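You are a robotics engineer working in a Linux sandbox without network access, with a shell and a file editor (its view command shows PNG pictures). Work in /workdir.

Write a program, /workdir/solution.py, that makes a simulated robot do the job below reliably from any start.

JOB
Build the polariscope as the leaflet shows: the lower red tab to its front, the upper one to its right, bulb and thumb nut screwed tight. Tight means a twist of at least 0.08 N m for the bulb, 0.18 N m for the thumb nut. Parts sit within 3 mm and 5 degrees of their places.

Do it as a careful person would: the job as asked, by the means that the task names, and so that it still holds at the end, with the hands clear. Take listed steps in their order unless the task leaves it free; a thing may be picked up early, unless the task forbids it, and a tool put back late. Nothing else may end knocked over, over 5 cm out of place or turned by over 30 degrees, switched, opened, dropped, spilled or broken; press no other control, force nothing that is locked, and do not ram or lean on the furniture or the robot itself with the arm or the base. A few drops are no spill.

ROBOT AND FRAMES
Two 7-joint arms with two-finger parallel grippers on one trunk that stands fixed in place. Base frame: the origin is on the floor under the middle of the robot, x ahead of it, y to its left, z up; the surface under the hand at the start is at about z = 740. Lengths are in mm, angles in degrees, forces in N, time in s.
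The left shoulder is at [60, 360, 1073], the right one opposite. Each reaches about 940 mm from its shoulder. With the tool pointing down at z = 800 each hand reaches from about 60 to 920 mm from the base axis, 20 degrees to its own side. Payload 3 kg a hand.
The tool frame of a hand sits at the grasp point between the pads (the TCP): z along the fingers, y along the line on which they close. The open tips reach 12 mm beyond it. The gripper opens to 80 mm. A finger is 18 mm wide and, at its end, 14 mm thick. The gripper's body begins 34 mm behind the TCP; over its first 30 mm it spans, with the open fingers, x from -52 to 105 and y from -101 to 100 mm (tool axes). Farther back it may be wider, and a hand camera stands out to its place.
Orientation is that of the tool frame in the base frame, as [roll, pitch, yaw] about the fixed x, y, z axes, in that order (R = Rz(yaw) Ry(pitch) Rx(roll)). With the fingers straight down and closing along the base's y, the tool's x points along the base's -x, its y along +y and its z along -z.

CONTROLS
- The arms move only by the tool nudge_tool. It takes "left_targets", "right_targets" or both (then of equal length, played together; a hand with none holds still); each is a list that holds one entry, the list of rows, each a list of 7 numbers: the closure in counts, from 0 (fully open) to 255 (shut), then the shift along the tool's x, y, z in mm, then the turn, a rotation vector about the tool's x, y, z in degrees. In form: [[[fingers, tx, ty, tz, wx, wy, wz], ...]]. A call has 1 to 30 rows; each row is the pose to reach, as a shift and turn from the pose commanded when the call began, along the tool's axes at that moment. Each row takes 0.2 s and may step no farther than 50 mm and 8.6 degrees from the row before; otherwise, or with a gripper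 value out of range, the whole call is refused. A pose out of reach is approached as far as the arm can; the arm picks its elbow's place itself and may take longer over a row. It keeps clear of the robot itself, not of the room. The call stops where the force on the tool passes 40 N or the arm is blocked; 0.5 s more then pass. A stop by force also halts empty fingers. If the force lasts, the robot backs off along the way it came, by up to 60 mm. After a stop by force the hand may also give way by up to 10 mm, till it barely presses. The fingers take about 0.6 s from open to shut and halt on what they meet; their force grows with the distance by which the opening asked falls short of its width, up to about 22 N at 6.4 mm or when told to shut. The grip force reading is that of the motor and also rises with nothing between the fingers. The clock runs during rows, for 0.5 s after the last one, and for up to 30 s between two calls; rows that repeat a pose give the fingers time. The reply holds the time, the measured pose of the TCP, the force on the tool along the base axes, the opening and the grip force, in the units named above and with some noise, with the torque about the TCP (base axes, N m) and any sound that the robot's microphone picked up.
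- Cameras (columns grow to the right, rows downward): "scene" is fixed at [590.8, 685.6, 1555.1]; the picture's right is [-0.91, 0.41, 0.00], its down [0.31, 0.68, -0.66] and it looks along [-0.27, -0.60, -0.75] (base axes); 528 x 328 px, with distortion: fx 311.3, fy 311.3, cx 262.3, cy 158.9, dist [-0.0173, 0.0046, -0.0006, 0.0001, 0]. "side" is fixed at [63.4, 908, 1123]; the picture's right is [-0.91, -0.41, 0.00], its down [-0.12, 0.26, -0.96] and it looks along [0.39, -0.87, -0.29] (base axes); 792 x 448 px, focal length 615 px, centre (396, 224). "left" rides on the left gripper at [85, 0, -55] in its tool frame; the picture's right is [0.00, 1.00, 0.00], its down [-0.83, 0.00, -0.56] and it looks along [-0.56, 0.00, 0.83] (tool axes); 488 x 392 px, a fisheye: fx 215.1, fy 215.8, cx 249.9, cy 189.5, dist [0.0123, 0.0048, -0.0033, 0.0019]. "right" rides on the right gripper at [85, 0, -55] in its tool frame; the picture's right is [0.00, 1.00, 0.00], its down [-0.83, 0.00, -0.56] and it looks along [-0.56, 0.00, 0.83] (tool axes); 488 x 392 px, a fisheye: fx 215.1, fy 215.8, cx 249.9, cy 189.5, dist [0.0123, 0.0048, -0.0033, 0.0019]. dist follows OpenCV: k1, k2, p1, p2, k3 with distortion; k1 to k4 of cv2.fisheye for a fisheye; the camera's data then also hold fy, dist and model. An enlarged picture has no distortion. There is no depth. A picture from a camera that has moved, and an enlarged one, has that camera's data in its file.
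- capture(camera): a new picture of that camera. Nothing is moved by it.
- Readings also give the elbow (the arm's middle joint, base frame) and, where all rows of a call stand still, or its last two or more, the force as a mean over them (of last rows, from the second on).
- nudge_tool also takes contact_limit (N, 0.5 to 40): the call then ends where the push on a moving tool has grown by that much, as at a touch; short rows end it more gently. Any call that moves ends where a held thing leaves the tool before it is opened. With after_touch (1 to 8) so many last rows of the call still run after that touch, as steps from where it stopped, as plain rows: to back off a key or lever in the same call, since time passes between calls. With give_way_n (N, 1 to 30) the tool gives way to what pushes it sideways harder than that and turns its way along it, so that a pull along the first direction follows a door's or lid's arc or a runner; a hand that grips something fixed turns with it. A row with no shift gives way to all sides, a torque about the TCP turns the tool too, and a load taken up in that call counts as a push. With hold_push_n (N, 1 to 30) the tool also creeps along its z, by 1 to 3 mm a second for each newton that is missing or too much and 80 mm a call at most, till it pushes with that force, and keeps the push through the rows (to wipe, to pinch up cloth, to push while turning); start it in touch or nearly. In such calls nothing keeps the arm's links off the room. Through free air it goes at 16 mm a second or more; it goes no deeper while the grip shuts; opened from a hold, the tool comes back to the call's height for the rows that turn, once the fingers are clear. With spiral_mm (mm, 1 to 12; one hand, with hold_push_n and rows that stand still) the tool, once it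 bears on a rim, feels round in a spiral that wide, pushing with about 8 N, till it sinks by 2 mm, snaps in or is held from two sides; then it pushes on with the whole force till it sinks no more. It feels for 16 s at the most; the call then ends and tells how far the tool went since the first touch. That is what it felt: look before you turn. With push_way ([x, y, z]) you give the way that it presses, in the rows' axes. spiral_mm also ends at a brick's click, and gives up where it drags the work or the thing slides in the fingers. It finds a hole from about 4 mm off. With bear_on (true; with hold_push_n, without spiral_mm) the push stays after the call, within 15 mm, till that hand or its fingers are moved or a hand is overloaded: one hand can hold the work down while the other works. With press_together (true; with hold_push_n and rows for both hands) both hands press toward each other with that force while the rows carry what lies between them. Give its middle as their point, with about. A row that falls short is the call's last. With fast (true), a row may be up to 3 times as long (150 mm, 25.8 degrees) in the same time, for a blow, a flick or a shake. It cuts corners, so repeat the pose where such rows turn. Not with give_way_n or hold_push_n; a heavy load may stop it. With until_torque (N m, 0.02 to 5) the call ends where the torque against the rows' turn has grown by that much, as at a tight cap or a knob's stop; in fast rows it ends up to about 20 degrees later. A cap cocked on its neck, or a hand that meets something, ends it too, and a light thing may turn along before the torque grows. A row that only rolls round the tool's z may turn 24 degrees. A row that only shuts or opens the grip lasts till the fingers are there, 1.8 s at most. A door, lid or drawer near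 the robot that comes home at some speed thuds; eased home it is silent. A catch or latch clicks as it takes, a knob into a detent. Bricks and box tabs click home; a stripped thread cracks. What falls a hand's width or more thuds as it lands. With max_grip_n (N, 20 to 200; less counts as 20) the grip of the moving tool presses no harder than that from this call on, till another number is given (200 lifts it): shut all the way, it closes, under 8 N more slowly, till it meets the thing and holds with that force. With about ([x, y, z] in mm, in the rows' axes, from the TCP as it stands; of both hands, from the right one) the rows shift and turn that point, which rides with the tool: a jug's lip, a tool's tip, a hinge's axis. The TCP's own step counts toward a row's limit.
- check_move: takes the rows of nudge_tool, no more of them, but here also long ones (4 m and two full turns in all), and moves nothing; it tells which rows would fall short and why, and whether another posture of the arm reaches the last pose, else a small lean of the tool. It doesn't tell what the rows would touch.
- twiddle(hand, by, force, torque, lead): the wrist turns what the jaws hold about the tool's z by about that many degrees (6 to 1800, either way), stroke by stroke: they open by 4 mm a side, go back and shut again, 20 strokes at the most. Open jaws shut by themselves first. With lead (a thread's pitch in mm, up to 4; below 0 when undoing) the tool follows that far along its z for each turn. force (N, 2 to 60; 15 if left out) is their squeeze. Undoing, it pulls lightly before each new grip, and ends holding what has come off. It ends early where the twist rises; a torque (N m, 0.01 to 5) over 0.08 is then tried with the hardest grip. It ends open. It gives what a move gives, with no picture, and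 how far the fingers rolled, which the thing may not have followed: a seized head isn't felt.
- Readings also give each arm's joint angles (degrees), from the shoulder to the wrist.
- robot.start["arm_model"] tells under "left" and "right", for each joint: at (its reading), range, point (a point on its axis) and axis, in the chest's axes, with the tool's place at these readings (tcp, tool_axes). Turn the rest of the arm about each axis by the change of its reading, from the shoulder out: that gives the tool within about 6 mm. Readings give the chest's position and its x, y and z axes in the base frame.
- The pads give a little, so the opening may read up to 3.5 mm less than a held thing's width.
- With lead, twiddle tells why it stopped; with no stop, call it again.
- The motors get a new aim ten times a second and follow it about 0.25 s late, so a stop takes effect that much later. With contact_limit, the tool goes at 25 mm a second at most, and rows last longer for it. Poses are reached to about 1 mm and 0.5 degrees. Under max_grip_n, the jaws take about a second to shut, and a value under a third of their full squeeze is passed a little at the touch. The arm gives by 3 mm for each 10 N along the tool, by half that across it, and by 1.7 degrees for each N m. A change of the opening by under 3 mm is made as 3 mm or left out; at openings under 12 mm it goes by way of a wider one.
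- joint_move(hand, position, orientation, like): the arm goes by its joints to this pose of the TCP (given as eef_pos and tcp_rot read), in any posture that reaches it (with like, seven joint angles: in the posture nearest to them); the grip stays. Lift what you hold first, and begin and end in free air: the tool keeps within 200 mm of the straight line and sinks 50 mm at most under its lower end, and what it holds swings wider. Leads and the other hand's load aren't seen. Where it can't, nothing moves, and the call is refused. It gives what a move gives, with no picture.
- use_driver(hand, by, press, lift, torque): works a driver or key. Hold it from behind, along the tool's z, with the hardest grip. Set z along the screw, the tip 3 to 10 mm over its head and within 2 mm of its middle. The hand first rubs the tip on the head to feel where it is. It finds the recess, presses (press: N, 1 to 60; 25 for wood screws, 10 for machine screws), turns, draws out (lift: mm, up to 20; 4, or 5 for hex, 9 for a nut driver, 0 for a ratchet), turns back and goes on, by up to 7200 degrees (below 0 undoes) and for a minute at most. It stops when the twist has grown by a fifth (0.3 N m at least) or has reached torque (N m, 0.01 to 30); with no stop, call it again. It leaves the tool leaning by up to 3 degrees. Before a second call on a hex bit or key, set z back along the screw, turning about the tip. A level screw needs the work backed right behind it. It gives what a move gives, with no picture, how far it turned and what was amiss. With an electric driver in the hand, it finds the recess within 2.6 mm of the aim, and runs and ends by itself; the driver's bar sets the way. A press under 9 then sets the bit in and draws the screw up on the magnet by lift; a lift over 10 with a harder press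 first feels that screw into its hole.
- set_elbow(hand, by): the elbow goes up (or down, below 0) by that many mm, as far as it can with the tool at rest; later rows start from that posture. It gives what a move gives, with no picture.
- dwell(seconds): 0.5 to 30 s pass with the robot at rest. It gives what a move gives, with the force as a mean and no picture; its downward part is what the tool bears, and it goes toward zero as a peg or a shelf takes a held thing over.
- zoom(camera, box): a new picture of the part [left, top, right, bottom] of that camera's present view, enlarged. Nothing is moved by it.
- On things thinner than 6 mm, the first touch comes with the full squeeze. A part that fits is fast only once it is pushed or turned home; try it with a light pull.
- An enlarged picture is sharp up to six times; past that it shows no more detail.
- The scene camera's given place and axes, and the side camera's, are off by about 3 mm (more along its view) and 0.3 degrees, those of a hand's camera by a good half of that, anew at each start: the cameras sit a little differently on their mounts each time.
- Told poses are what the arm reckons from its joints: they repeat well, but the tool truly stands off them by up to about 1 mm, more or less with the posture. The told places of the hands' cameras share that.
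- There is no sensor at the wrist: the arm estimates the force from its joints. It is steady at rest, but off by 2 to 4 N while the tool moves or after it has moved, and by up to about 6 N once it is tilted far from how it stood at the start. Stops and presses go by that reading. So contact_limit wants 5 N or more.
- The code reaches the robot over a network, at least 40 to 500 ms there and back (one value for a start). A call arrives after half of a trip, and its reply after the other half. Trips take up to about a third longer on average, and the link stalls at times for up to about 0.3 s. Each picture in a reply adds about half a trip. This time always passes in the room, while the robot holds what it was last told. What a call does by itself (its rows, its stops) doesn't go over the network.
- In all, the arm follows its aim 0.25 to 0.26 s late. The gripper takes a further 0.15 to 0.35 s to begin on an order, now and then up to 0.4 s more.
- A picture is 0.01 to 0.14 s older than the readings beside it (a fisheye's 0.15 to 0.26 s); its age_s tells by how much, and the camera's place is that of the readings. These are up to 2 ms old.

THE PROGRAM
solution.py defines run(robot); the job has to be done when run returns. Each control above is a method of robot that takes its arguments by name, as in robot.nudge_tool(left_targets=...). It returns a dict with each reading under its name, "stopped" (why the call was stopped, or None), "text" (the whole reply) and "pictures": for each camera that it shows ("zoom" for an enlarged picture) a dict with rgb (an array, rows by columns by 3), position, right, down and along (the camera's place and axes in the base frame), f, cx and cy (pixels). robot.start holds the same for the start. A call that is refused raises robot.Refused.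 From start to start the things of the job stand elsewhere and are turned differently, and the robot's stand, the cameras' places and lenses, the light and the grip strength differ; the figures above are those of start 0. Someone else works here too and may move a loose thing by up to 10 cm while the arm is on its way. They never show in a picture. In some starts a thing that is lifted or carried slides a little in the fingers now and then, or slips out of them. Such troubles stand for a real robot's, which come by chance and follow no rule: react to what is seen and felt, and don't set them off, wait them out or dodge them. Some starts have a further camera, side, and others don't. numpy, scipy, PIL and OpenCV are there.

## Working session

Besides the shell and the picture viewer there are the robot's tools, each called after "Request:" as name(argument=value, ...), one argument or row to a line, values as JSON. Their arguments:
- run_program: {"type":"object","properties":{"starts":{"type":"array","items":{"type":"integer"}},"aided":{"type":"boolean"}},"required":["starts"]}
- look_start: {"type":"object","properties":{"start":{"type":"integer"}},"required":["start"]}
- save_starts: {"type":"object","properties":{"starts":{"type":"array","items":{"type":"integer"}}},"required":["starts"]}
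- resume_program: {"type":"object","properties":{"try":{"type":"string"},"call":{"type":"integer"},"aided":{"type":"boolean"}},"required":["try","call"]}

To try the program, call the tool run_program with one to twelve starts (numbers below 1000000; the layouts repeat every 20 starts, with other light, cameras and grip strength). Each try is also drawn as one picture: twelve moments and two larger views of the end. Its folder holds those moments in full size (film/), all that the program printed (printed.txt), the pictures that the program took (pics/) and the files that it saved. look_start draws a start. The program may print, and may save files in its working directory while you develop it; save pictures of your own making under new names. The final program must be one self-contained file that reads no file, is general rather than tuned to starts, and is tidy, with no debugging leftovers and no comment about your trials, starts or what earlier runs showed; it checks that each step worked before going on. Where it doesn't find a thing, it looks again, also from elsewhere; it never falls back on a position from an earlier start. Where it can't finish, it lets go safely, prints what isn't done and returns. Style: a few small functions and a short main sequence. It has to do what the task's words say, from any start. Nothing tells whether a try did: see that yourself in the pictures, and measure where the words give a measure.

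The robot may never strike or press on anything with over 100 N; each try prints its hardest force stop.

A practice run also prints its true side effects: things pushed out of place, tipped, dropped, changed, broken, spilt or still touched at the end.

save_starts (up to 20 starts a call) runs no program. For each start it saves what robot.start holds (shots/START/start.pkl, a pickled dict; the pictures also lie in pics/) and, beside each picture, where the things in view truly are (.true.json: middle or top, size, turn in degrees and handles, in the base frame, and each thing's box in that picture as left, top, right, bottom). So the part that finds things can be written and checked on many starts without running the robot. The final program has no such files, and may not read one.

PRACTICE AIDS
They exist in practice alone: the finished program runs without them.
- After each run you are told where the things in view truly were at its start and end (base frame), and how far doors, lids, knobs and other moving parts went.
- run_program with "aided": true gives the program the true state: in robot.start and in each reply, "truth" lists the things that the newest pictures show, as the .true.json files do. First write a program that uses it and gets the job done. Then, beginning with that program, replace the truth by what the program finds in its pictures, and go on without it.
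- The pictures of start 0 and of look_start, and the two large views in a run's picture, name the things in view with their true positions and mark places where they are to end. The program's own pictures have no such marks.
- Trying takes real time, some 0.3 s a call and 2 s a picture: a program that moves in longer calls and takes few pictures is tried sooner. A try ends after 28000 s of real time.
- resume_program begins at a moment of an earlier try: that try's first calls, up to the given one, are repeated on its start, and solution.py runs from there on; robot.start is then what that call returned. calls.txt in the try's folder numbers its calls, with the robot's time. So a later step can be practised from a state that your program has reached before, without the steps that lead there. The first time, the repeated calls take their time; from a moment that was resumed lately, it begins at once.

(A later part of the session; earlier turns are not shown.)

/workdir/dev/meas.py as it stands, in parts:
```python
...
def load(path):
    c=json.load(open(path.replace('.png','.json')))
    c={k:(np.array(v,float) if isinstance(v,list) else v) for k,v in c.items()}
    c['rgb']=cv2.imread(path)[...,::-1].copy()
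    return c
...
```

View /workdir/pics/a.png

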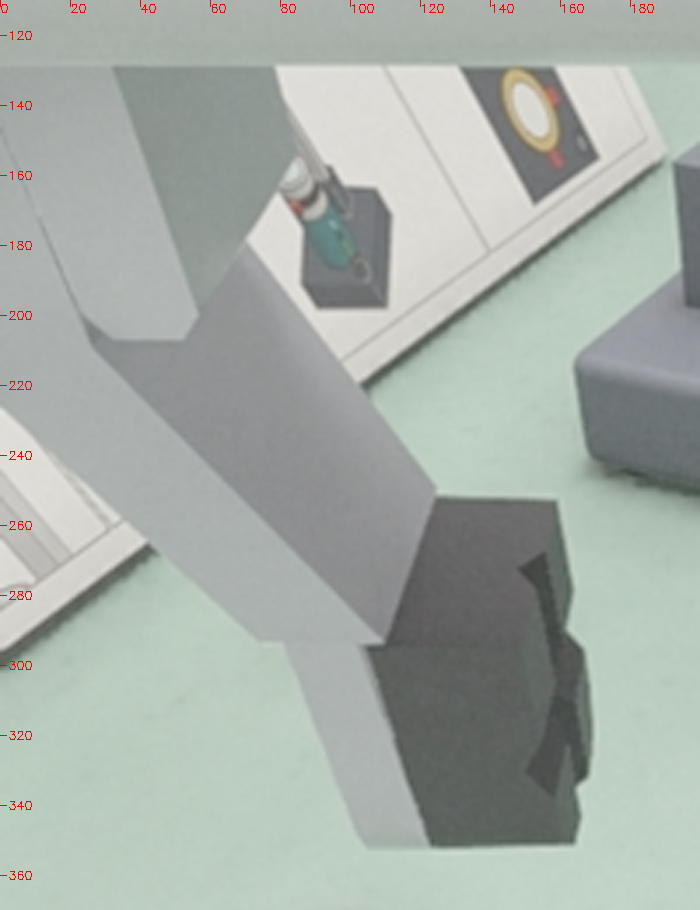

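```bash
cd /workdir; ls; ls dev runs; cat dev/lib0.py
```

```text
dev
pics
runs
shots
solution.py
start0
dev:
d1.py
d2.py
d3.py
d4.py
dimfit.py
lib0.py
meas.py
sheet.py

runs:
002_start0
003_start0
004_start0
005_start0
006_start0
007_start17
008_start17
009_start17
010_start17
011_start17
import numpy as np, cv2, pickle
from scipy.spatial.transform import Rotation as Rot
np.set_printoptions(precision=2, suppress=True)
def rpy(a): return Rot.from_euler('xyz', a, degrees=True).as_matrix()
def down(yaw=0, pitch=0):
    return Rot.from_euler('z', yaw, degrees=True).as_matrix() @ Rot.from_euler('y', pitch, degrees=True).as_matrix() @ np.diag([-1., 1, -1])
def counts(mm): return float(np.clip(255*(1-mm/80), 0, 255))
class Arm:
    def __init__(s, robot, side, g=0):
        s.robot, s.side = robot, side
        s.r = robot.start
        s.p, s.R = s.meas(); s.g = g
    def meas(s):
        return np.array(s.r[s.side+'_eef_pos'], float), rpy(s.r[s.side+'_tcp_rot'])
    def show(s, tag=''):
        k = s.side+'_'
        print(tag, s.r['time'], s.r[k+'eef_pos'], s.r[k+'tcp_rot'], 'F', s.r[k+'wrist_force'], 'T', s.r[k+'ft_torque'], 'open', s.r[k+'opening'], s.r[k+'grip_force'], s.r['stopped'],
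              [l for l in s.r['text'].split('\n') if not l.startswith(('left_','right_','chest','time','left joints','right joints'))])
    def rows(s, rows, **kw):
        s.r = s.robot.nudge_tool(**{s.side+'_targets': [[[float(x) for x in r] for r in rows]]}, **kw)
        return s.r
    def go(s, p=None, R=None, g=None, step=45, astep=8, settle=0, **kw):
        p = s.p if p is None else np.array(p, float); R = s.R if R is None else R
        if g is not None: s.g = g
        while True:
            d = s.R.T @ (p - s.p); w = Rot.from_matrix(s.R.T @ R).as_rotvec(degrees=True)
            n = max(1, int(np.ceil(max(np.linalg.norm(d)/step, np.linalg.norm(w)/astep))))
            m = min(n, 30-settle)
            rows = [[s.g, *(d*i/n), *(w*i/n)] for i in range(1, m+1)]
            s.rows(rows + [rows[-1]]*settle, **kw)
            s.p = s.p + s.R @ (d*m/n); s.R = s.R @ Rot.from_rotvec(w*m/n, degrees=True).as_matrix()
            if s.r['stopped'] or np.linalg.norm(s.meas()[0]-s.p) > 4:
                s.show('resync'); s.p, s.R = s.meas()
                return s.r
            if m == n: return s.r
    def grip(s, g, **kw):
        s.g = g
        return s.rows([[g,0,0,0,0,0,0]]*2, **kw)

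CAM_T = np.array([85., 0, -55]); CAM_A = np.array([-0.5622, 0, 0.827])
def fish(cam, P):
    d = np.array(P, float) - cam['position']
    x, y, z = d @ cam['right'], d @ cam['down'], d @ cam['along']
    r = np.hypot(x, y); th = np.arctan2(r, z); k = cam['dist']
    td = th*(1 + k[0]*th**2 + k[1]*th**4 + k[2]*th**6 + k[3]*th**8)
    return np.array([cam['cx'] + cam['f']*td*x/max(r,1e-9), cam['cy'] + cam['fy']*td*y/max(r,1e-9)])
def look(arm, P, high, back, yaw=0, half=40):
    """tool upright; camera `high` above P and `back` behind it"""
    R = down(yaw)
    tcp = np.array(P) + [0,0,high] + R[:,0]*back - R @ CAM_T
    arm.go(tcp, R, settle=4)
    return zoom_at(arm, P, half)
LENS = dict(f=215.1, fy=215.8, cx=249.9, cy=189.5, dist=[0.0123, 0.0048, -0.0033, 0.0019])
def zoom_at(arm, P, half):
    p, R = arm.meas()
    cam = dict(LENS)
    cam.update(position=p + R @ CAM_T, right=R[:,1], along=R @ CAM_A, down=np.cross(R @ CAM_A, R[:,1]))
    u = fish(cam, P); h = half/np.linalg.norm(P - cam['position'])*cam['f']
    return arm.robot.zoom(camera=arm.side, box=[max(0.,float(u[0]-h)), max(0.,float(u[1]-h)), min(488.,float(u[0]+h)), min(392.,float(u[1]+h))])
def side_at(robot, P, half, cam):
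    d = np.array(P, float) - cam['position']; z = d @ cam['along']
    u = cam['cx'] + cam['f']*(d @ cam['right'])/z; v = cam['cy'] + cam['f']*(d @ cam['down'])/z; h = half*cam['f']/z
    return robot.zoom(camera='side', box=[float(u-h*1.77), float(v-h), float(u+h*1.77), float(v+h)])
def pick(A, P, yaw, width, pitch=0, high=960):
    P = np.array(P, float)
    A.go([A.p[0], A.p[1], max(high, A.p[2])])
    A.go([P[0], P[1], high], down(yaw/2, pitch)); A.go(None, down(yaw, pitch), g=counts(min(80, width+20)))
    A.go(P+[0,0,40], settle=2)
    A.go(P, step=10, settle=3, contact_limit=10); A.show('at pick')
    A.grip(255); A.show('gripped')
    A.go(P+[0,0,30], step=10); A.go([P[0], P[1], high], settle=3); A.show('lifted')
def place(A, P, yaw, hover=20, pitch=0, high=960, half=45, limit=8):
    P = np.array(P, float)
    A.go([P[0], P[1], high], down(yaw, pitch))
    A.go(P+[0,0,hover], step=25, settle=4); A.go(A.p + (P+[0,0,hover]-A.meas()[0]), settle=3); A.show('hover')
    zoom_at(A, A.meas()[0]-[0,0,15], half)
    A.go(A.p-[0,0,hover+3], step=3, contact_limit=limit); A.show('down to %.1f'%P[2])
def release(A, width, high=960):
    A.grip(counts(min(80, width+20))); A.show('released')
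    A.go(A.p+[0,0,30], step=10); A.go([A.p[0], A.p[1], high], settle=3)
def tw(R, **kw):
    R.r = R.robot.twiddle(hand=R.side, **kw); R.show('twiddle %s'%kw)
    R.p, R.R = R.meas()
def truth(r, name):
    print('   ', name, [(t['centre'],t['yaw'],t['tilt'],t['foot_top_z']) for t in r['truth'] if t['name']==name])
```

```bash
cd /workdir; cat dev/meas.py; cat dev/dimfit.py; cat dev/sheet.py
```

```text
import numpy as np, cv2, json
from scipy.optimize import least_squares
from scipy.ndimage import map_coordinates
from scipy.spatial.transform import Rotation as Rot
def load(path):
    c=json.load(open(path.replace('.png','.json')))
    c={k:(np.array(v,float) if isinstance(v,list) else v) for k,v in c.items()}
    c['rgb']=cv2.imread(path)[...,::-1].copy()
    return c
def proj(c,P):
    d=np.asarray(P,float)-c['position']
    return np.stack([c['cx']+c['f']*(d@c['right'])/(d@c['along']),c['cy']+c['f']*(d@c['down'])/(d@c['along'])],-1)
def ray(c,u,v):
    return c['along']+c['right']*(u-c['cx'])/c['f']+c['down']*(v-c['cy'])/c['f']
def onz(c,u,v,z):
    r=ray(c,u,v); return c['position']+r*(z-c['position'][2])/r[2]
def ortho(c,centre,half,z,n=600):
    s=(np.arange(n)+.5)/n*2*half-half
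    X,Y=np.meshgrid(centre[0]-s,centre[1]-s,indexing='ij')
    uv=proj(c,np.stack([X,Y,np.full_like(X,z)],-1)).astype(np.float32)
    return cv2.remap(c['rgb'],uv[...,0],uv[...,1],cv2.INTER_CUBIC)
def radial(c,centre,z,rmax,a0=0,a1=360):
    r=np.arange(0,rmax,.05); a=np.radians(np.arange(a0,a1,1.))
    P=np.stack([centre[0]+r[None]*np.cos(a)[:,None],centre[1]+r[None]*np.sin(a)[:,None],np.full((len(a),len(r)),z)],-1)
    uv=proj(c,P).astype(np.float32)
    return r,cv2.remap(c['rgb'],uv[...,0],uv[...,1],cv2.INTER_CUBIC)
def tri(obs,flip=True):
    A=np.zeros((3,3));b=np.zeros(3)
    for c,(u,v) in obs:
        r=ray(c,487-u,487-v) if flip else ray(c,u,v); r/=np.linalg.norm(r); M=np.eye(3)-np.outer(r,r); A+=M; b+=M@c['position']
    return np.linalg.solve(A,b).round(1)
"""dev: fit free dimensions of parts to several pictures"""
import sys; sys.path.insert(0,'dev')
from meas import *
def ring(r,z,x=0,y=0,n=72):
    a=np.linspace(0,2*np.pi,n,endpoint=False)
    return np.stack([x+r*np.cos(a),y+r*np.sin(a),np.full(n,z)],-1),np.stack([-np.sin(a),np.cos(a),0*a],-1)
def seg(a,b,n=12):
    a,b=np.array(a,float),np.array(b,float); t=(np.arange(n)+.5)/n*.8+.1
    return a+t[:,None]*(b-a),np.tile((b-a)/np.linalg.norm(b-a),(n,1))
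def rect(x0,x1,y0,y1,z,n=12):
    c=[(x0,y0,z),(x1,y0,z),(x1,y1,z),(x0,y1,z)]
    return [seg(c[i],c[(i+1)%4],n) for i in range(4)]
def cyl(r0,r1,z0,z1,x=0,y=0):
    return lambda P:(P[...,2]>z0+.25)&(P[...,2]<z1-.25)&(np.hypot(P[...,0]-x,P[...,1]-y)<r0+(r1-r0)*(P[...,2]-z0)/(z1-z0)-.25)
def box(x0,x1,y0,y1,z0,z1):
    return lambda P:np.all((P>np.array([x0,y0,z0])+.25)&(P<np.array([x1,y1,z1])-.25),-1)
def search(c,uv,nrm,reach):
    if 'F' not in c: c['F']=cv2.GaussianBlur(np.sqrt(c['rgb'].astype(np.float32)+8)*16,(0,0),.8)
    s=np.arange(-reach-1,reach+1.01,.5); tan=nrm[:,::-1]*[1,-1]
    prof=0
    for k in (-3,-1.5,0,1.5,3):
        q=(uv[:,None]+s[None,:,None]*nrm[:,None]+k*tan[:,None]).astype(np.float32)
        prof=prof+cv2.remap(c['F'],q[...,0],q[...,1],cv2.INTER_LINEAR,borderMode=cv2.BORDER_REPLICATE)/5
    g=np.linalg.norm(prof[:,2:]-prof[:,:-2],axis=-1); s=s[1:-1]
    peak=(g[:,1:-1]>=g[:,2:])&(g[:,1:-1]>=g[:,:-2])
    sc=np.where(peak,np.minimum(g[:,1:-1],25)*np.exp(-.5*(s[1:-1]/(.6*reach))**2),0)
    i=sc.argmax(1)+1; r=np.arange(len(i)); a,b,cc=g[r,i-1],g[r,i],g[r,i+1]
    return s[i]+.25*(a-cc)/np.minimum(a-2*b+cc,-1e-6),np.where(sc.max(1)>0,b,0)
def fit(views,model,p0,fixed=(),reaches=(10,6,4,3,2,2),out=None,thr=3):
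    names=[k for k in p0 if k not in fixed]; x=np.array([p0[k] for k in names],float); x0=x.copy()
    def build(x,c):
        p=dict(p0,**dict(zip(names,x)))
        R=Rot.from_euler('ZYX',[p.get('yaw',0),p.get('pitch',0),p.get('roll',0)],degrees=True).as_matrix(); t=np.array([p['x'],p['y'],p['z']])
        cR=np.array([c['right'],c['down'],c['along']]).T
        cc=dict(c,position=c['position']+cR@np.array([p.get('cu',0),p.get('cv',0),p.get('cw',0)]))
        cR=cR@Rot.from_rotvec([p.get('ru',0),p.get('rv',0),p.get('rw',0)],degrees=True).as_matrix()
        cc.update(right=cR[:,0],down=cR[:,1],along=cR[:,2])
        eye=R.T@(cc['position']-t)
        E,S=model(p,eye)
        P=np.vstack([e[0] for e in E]);T=np.vstack([e[1] for e in E])
        return cc,P,T,S,eye,R,t
    for reach in reaches:
        obs=[]
        for c in views:
            cc,P,T,S,eye,R,t=build(x,c)
            d=eye-P; d/=np.linalg.norm(d,axis=1)[:,None]
            Q=P[:,None]+d[:,None]*np.geomspace(.6,90,60)[None,:,None]
            vis=~np.any([s(Q).any(1) for s in S],0) if S else np.ones(len(P),bool)
            uv=proj(cc,P@R.T+t); tv=proj(cc,(P+.1*T)@R.T+t)-uv; tv/=np.linalg.norm(tv,axis=1)[:,None]; n=tv[:,::-1]*[1,-1]
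            H,W=c['rgb'].shape[:2]
            vis&=(uv[:,0]>5)&(uv[:,1]>5)&(uv[:,0]<W-5)&(uv[:,1]<H-5)
            o,g=search(c,uv,n,reach); ok=vis&(g>thr)
            obs.append((ok,uv+o[:,None]*n,n,np.sqrt(np.minimum(g,20)/20),vis))
        def res(x):
            r=[]
            for c,(ok,q,n,w,_) in zip(views,obs):
                cc,P,T,S,eye,R,t=build(x,c)
                r.append((((proj(cc,P@R.T+t)-q)*n).sum(1)*w)[ok])
            return np.concatenate(r+[(x-x0)*np.array([2 if k in('ru','rv','rw') else .2 for k in names])])
        s=least_squares(res,x,loss='cauchy',f_scale=max(.4,reach/6)); x=s.x
    sd=np.sqrt(np.diag(np.linalg.pinv(s.jac.T@s.jac)))*.4
    print(' '.join(f'{k}={v:.2f}({e:.2f})' for k,v,e in zip(names,x,sd)),'| med',np.median(abs(s.fun)).round(2))
    if out:
        ims=[]
        for c,(ok,q,n,w,vis) in zip(views,obs):
            cc,P,T,S,eye,R,t=build(x,c); uv=proj(cc,P@R.T+t)
            im=cv2.resize((255*(c['rgb']/255)**.6).astype(np.uint8),None,fx=1.5,fy=1.5,interpolation=cv2.INTER_CUBIC)
            e=abs(((uv-q)*n).sum(1))
            for u,k,v,ee in zip(uv,ok,vis,e):
                if v: cv2.circle(im,tuple(int(a*16) for a in (u+.5)*1.5-.5),18,(0,255,0) if k and ee<.8 else (255,0,0),-1,cv2.LINE_AA,4)
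            ims.append(im[::-1,::-1])
        while len(ims)%2: ims.append(ims[0]*0)
        cv2.imwrite(out,np.vstack([np.hstack(ims[i:i+2]) for i in range(0,len(ims),2)])[...,::-1])
    return dict(p0,**dict(zip(names,x)))
def sil(r0,r1,z0,z1,eye,x=0,y=0,n=10):
    e=eye[:2]-[x,y]; D=np.linalg.norm(e); a=np.arctan2(e[1],e[0]); b=np.arccos(np.clip((r0+(r1-r0)*(eye[2]-z0)/(z1-z0))/D,-1,1))
    return [seg((x+r0*np.cos(a+s*b),y+r0*np.sin(a+s*b),z0),(x+r1*np.cos(a+s*b),y+r1*np.sin(a+s*b),z1),n) for s in (-1,1)]
import sys, glob
from PIL import Image, ImageDraw
def sheet(files, out, cols=3, size=488, rot=180):
    rows=(len(files)+cols-1)//cols
    W=Image.new('RGB',(cols*size,rows*size))
    for k,f in enumerate(files):
        im=Image.open(f).convert('RGB')
        if rot: im=im.rotate(rot)
        s=size/max(im.size); im=im.resize((int(im.width*s),int(im.height*s)),Image.LANCZOS)
        ImageDraw.Draw(im).text((4,4),f.split('/')[-1],fill=(255,255,0))
        W.paste(im,((k%cols)*size,(k//cols)*size))
    W.save(out)
if __name__=='__main__':
    d,a,b,out=sys.argv[1:5]
    fs=sorted(glob.glob(f'runs/{d}/pics/*zoom.png'))[int(a):int(b)]
    sheet(fs,f'pics/{out}.png',*[int(x) for x in sys.argv[5:]])
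```

View /workdir/start0/pics/000_side.png

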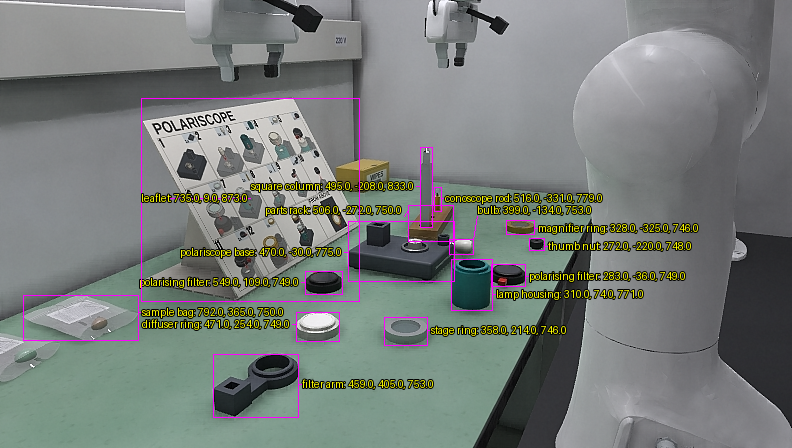

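```bash
cd /workdir; cat start0/pics/000_left.json; echo; python3 -c "
import json
t=json.load(open('shots/0/pics/'+[f for f in __import__('os').listdir('shots/0/pics') if 'scene' in f and 'true' in f][0]))
for x in (t if isinstance(t,list) else t.get('things',t)): print(x)
"; python3 -c "
import pickle
s=pickle.load(open('shots/0/start.pkl','rb'))
print(s.keys()); print(s['arm_model'])
"; ls runs/006_start0/pics | head -50; cat solution.py | head -60
```

```text
{"position": [512.9, 195.4, 1136.1], "right": [-0.001, 1.0, -0.0002], "down": [0.8269, 0.0009, 0.5623], "along": [0.5623, 0.0004, -0.8269], "f": 215.1, "cx": 249.9, "cy": 189.5, "fy": 215.8, "dist": [0.0123, 0.0048, -0.0033, 0.0019], "model": "fisheye", "age_s": 0.249}
{'name': 'lamp housing', 'centre': [310.0, 74.0, 771.0], 'size': [58.0, 58.0, 62.0], 'yaw': 14.0, 'tilt': 0, 'foot_top_z': [740.0, 801.0], 'box': [255, 152, 272, 177]}
{'name': 'diffuser ring', 'centre': [471.0, 254.0, 749.0], 'size': [58.0, 58.0, 18.0], 'yaw': 77.0, 'tilt': 0, 'foot_top_z': [740.0, 757.0], 'box': [229, 220, 249, 240]}
{'name': 'polarising filter', 'centre': [549.0, 109.0, 749.0], 'size': [58.0, 71.0, 18.0], 'yaw': 47.0, 'tilt': 0, 'foot_top_z': [740.0, 757.0], 'box': [187, 193, 210, 211]}
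{'name': 'stage ring', 'centre': [358.0, 214.0, 746.0], 'size': [58.0, 58.0, 12.0], 'yaw': -137.0, 'tilt': 0, 'foot_top_z': [740.0, 752.0], 'box': [259, 196, 278, 215]}
{'name': 'conoscope rod', 'centre': [516.0, -331.0, 779.0], 'size': [14.0, 14.0, 66.0], 'yaw': -80.0, 'tilt': 0, 'foot_top_z': [746.0, 812.0]}
{'name': 'square column', 'centre': [495.0, -208.0, 833.0], 'size': [18.0, 18.0, 174.0], 'yaw': -80.0, 'tilt': 0, 'foot_top_z': [746.0, 920.0], 'box': [177, 95, 190, 132]}
{'name': 'filter arm', 'centre': [459.0, 405.0, 753.0], 'size': [58.0, 113.0, 26.0], 'yaw': -2.0, 'tilt': 0, 'foot_top_z': [740.0, 766.0], 'box': [250, 254, 278, 298]}
{'name': 'polarising filter', 'centre': [283.0, -36.0, 749.0], 'size': [58.0, 71.0, 18.0], 'yaw': -179.0, 'tilt': 0, 'foot_top_z': [740.0, 757.0], 'box': [249, 138, 265, 152]}
{'name': 'magnifier ring', 'centre': [328.0, -325.0, 746.0], 'size': [58.0, 58.0, 12.0], 'yaw': 165.0, 'tilt': 0, 'foot_top_z': [740.0, 752.0], 'box': [212, 98, 227, 109]}
{'name': 'bulb', 'centre': [399.0, -134.0, 753.0], 'size': [26.0, 26.0, 52.0], 'yaw': 98.0, 'tilt': 90, 'foot_top_z': [735.0, 771.0], 'box': [211, 131, 225, 140]}
{'name': 'thumb nut', 'centre': [272.0, -220.0, 748.0], 'size': [26.0, 26.0, 16.0], 'yaw': 24.0, 'tilt': 0, 'foot_top_z': [740.0, 756.0], 'box': [238, 111, 245, 117]}
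{'name': 'parts rack', 'centre': [506.0, -272.0, 750.0], 'size': [190.0, 60.0, 21.0], 'yaw': -80.0, 'tilt': 0, 'foot_top_z': [740.0, 761.0], 'box': [172, 105, 199, 141]}
{'name': 'leaflet', 'centre': [735.0, 9.0, 873.0], 'size': [420.0, 193.0, 265.0], 'yaw': -89.0, 'tilt': 0, 'foot_top_z': [740.0, 1005.0], 'box': [71, 99, 181, 270]}
{'name': 'polariscope base', 'centre': [470.0, -30.0, 775.0], 'size': [116.0, 156.0, 70.0], 'yaw': -90.0, 'tilt': 0, 'foot_top_z': [740.0, 810.0], 'box': [181, 138, 235, 182]}
{'name': 'sample bag', 'centre': [792.0, 365.0, 750.0], 'size': [90.0, 130.0, 20.0], 'yaw': -96.0, 'tilt': 0, 'foot_top_z': [740.0, 760.0], 'box': [103, 289, 162, 330]}
dict_keys(['stopped', 'text', 'time', 'left_eef_pos', 'left_tcp_rot', 'left_wrist_force', 'left_ft_torque', 'left_opening', 'left_grip_force', 'left_joint angles', 'left_elbow', 'right_eef_pos', 'right_tcp_rot', 'right_wrist_force', 'right_ft_torque', 'right_opening', 'right_grip_force', 'right_joint angles', 'right_elbow', 'chest position', 'chest axes', 'pictures', 'arm_model'])
{'left': {'at': [12.06, 2.23, 5.03, 114.21, -0.2, 63.57, 17.19], 'range': [[-164.0, 164.0], [-99.0, 99.0], [-164.0, 164.0], [6.0, 174.0], [-164.0, 164.0], [-33.0, 179.0], [-209.0, 119.0]], 'point': [[60.0, 360.0, 0.0], [60.0, 360.0, 0.0], [72.0, 357.4, 315.8], [150.8, 333.2, 312.6], [514.5, 221.1, 215.5], [514.5, 221.1, 215.5], [598.6, 195.1, 108.5]], 'axis': [[0.0, 0.0, -1.0], [0.2089, 0.9779, 0.0], [-0.038, 0.0081, -0.9992], [0.2937, 0.9559, -0.0034], [-0.8555, 0.2645, 0.4451], [0.2952, 0.9554, -0.0003], [0.0, 0.0003, 1.0]], 'slides': [False, False, False, False, False, False, False], 'tcp': [598.6, 195.1, 8.5], 'tool_axes': [[-1.0, -0.0003, 0.0], [-0.0003, 1.0, -0.0003], [0.0, -0.0003, -1.0]]}, 'right': {'at': [5.72, -22.64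, 4.71, 140.53, 2.05, 62.07, 9.09], 'range': [[-164.0, 164.0], [-99.0, 99.0], [-164.0, 164.0], [6.0, 174.0], [-164.0, 164.0], [-33.0, 179.0], [-209.0, 119.0]], 'point': [[60.0, -360.0, 0.0], [60.0, -360.0, 0.0], [-61.0, -372.1, 291.6], [13.8, -357.8, 323.3], [386.4, -295.1, 216.2], [386.4, -295.1, 216.2], [473.3, -281.2, 109.2]], 'axis': [[0.0, 0.0, 1.0], [-0.0996, 0.995, 0.0], [-0.383, -0.0383, 0.9229], [-0.1747, 0.9841, -0.0316], [0.8723, 0.1398, -0.4686], [-0.1583, 0.9874, 0.0], [-0.0002, -0.0001, -1.0]], 'slides': [False, False, False, False, False, False, False], 'tcp': [473.3, -281.2, 9.2], 'tool_axes': [[-1.0, -0.0004, 0.0002], [-0.0004, 1.0, -0.0001], [-0.0002, -0.0001, -1.0]]}}
000_left.json
000_left.png
000_right.json
000_right.png
000_scene.json
000_scene.png
000_side.json
000_side.png
002_zoom.json
002_zoom.png
005_zoom.json
005_zoom.png
007_zoom.json
007_zoom.png
008_zoom.json
008_zoom.png
010_zoom.json
010_zoom.png
014_zoom.json
014_zoom.png
015_zoom.json
015_zoom.png
019_zoom.json
019_zoom.png
020_zoom.json
020_zoom.png
022_zoom.json
022_zoom.png
023_zoom.json
023_zoom.png
026_zoom.json
026_zoom.png
027_zoom.json
027_zoom.png
029_zoom.json
029_zoom.png
030_zoom.json
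030_zoom.png
033_zoom.json
033_zoom.png
034_zoom.json
034_zoom.png
036_zoom.json
036_zoom.png
037_zoom.json
037_zoom.png
041_zoom.json
041_zoom.png
043_zoom.json
043_zoom.png
import numpy as np, cv2, pickle
from scipy.spatial.transform import Rotation as Rot
np.set_printoptions(precision=2, suppress=True)
def rpy(a): return Rot.from_euler('xyz', a, degrees=True).as_matrix()
def down(yaw=0, pitch=0):
    return Rot.from_euler('z', yaw, degrees=True).as_matrix() @ Rot.from_euler('y', pitch, degrees=True).as_matrix() @ np.diag([-1., 1, -1])
def counts(mm): return float(np.clip(255*(1-mm/80), 0, 255))
class Arm:
    def __init__(s, robot, side, g=0):
        s.robot, s.side = robot, side
        s.r = robot.start
        s.p, s.R = s.meas(); s.g = g
    def meas(s):
        return np.array(s.r[s.side+'_eef_pos'], float), rpy(s.r[s.side+'_tcp_rot'])
    def show(s, tag=''):
        k = s.side+'_'
        print(tag, s.r['time'], s.r[k+'eef_pos'], s.r[k+'tcp_rot'], 'F', s.r[k+'wrist_force'], 'T', s.r[k+'ft_torque'], 'open', s.r[k+'opening'], s.r[k+'grip_force'], s.r['stopped'],
              [l for l in s.r['text'].split('\n') if not l.startswith(('left_','right_','chest','time','left joints','right joints'))])
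    def rows(s, rows, **kw):
        s.r = s.robot.nudge_tool(**{s.side+'_targets': [[[float(x) for x in r] for r in rows]]}, **kw)
        return s.r
    def go(s, p=None, R=None, g=None, step=45, astep=8, settle=0, **kw):
        p = s.p if p is None else np.array(p, float); R = s.R if R is None else R
        if g is not None: s.g = g
        while True:
            d = s.R.T @ (p - s.p); w = Rot.from_matrix(s.R.T @ R).as_rotvec(degrees=True)
            n = max(1, int(np.ceil(max(np.linalg.norm(d)/step, np.linalg.norm(w)/astep))))
            m = min(n, 30-settle)
            rows = [[s.g, *(d*i/n), *(w*i/n)] for i in range(1, m+1)]
            s.rows(rows + [rows[-1]]*settle, **kw)
            s.p = s.p + s.R @ (d*m/n); s.R = s.R @ Rot.from_rotvec(w*m/n, degrees=True).as_matrix()
            if s.r['stopped'] or np.linalg.norm(s.meas()[0]-s.p) > 4:
                s.show('resync'); s.p, s.R = s.meas()
                return s.r
            if m == n: return s.r
    def grip(s, g, **kw):
        s.g = g
        return s.rows([[g,0,0,0,0,0,0]]*2, **kw)

CAM_T = np.array([85., 0, -55]); CAM_A = np.array([-0.5622, 0, 0.827])
def fish(cam, P):
    d = np.array(P, float) - cam['position']
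    x, y, z = d @ cam['right'], d @ cam['down'], d @ cam['along']
    r = np.hypot(x, y); th = np.arctan2(r, z); k = cam['dist']
    td = th*(1 + k[0]*th**2 + k[1]*th**4 + k[2]*th**6 + k[3]*th**8)
    return np.array([cam['cx'] + cam['f']*td*x/max(r,1e-9), cam['cy'] + cam['fy']*td*y/max(r,1e-9)])
def look(arm, P, high, back, yaw=0, half=40):
    """tool upright; camera `high` above P and `back` behind it"""
    R = down(yaw)
    tcp = np.array(P) + [0,0,high] + R[:,0]*back - R @ CAM_T
    arm.go(tcp, R, settle=4)
    return zoom_at(arm, P, half)
LENS = dict(f=215.1, fy=215.8, cx=249.9, cy=189.5, dist=[0.0123, 0.0048, -0.0033, 0.0019])
def zoom_at(arm, P, half):
    p, R = arm.meas()
    cam = dict(LENS)
    cam.update(position=p + R @ CAM_T, right=R[:,1], along=R @ CAM_A, down=np.cross(R @ CAM_A, R[:,1]))
    u = fish(cam, P); h = half/np.linalg.norm(P - cam['position'])*cam['f']
    return arm.robot.zoom(camera=arm.side, box=[max(0.,float(u[0]-h)), max(0.,float(u[1]-h)), min(488.,float(u[0]+h)), min(392.,float(u[1]+h))])
def side_at(robot, P, half, cam):
```

```bash
cd /workdir; python3 dev/sheet.py 006_start0 0 19 s1 5 330; python3 dev/sheet.py 006_start0 19 50 s2 6 280; python3 dev/sheet.py 010_start17 0 30 s3 5 330; ls runs/010_start17/pics | wc -l
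```

```text
48
```

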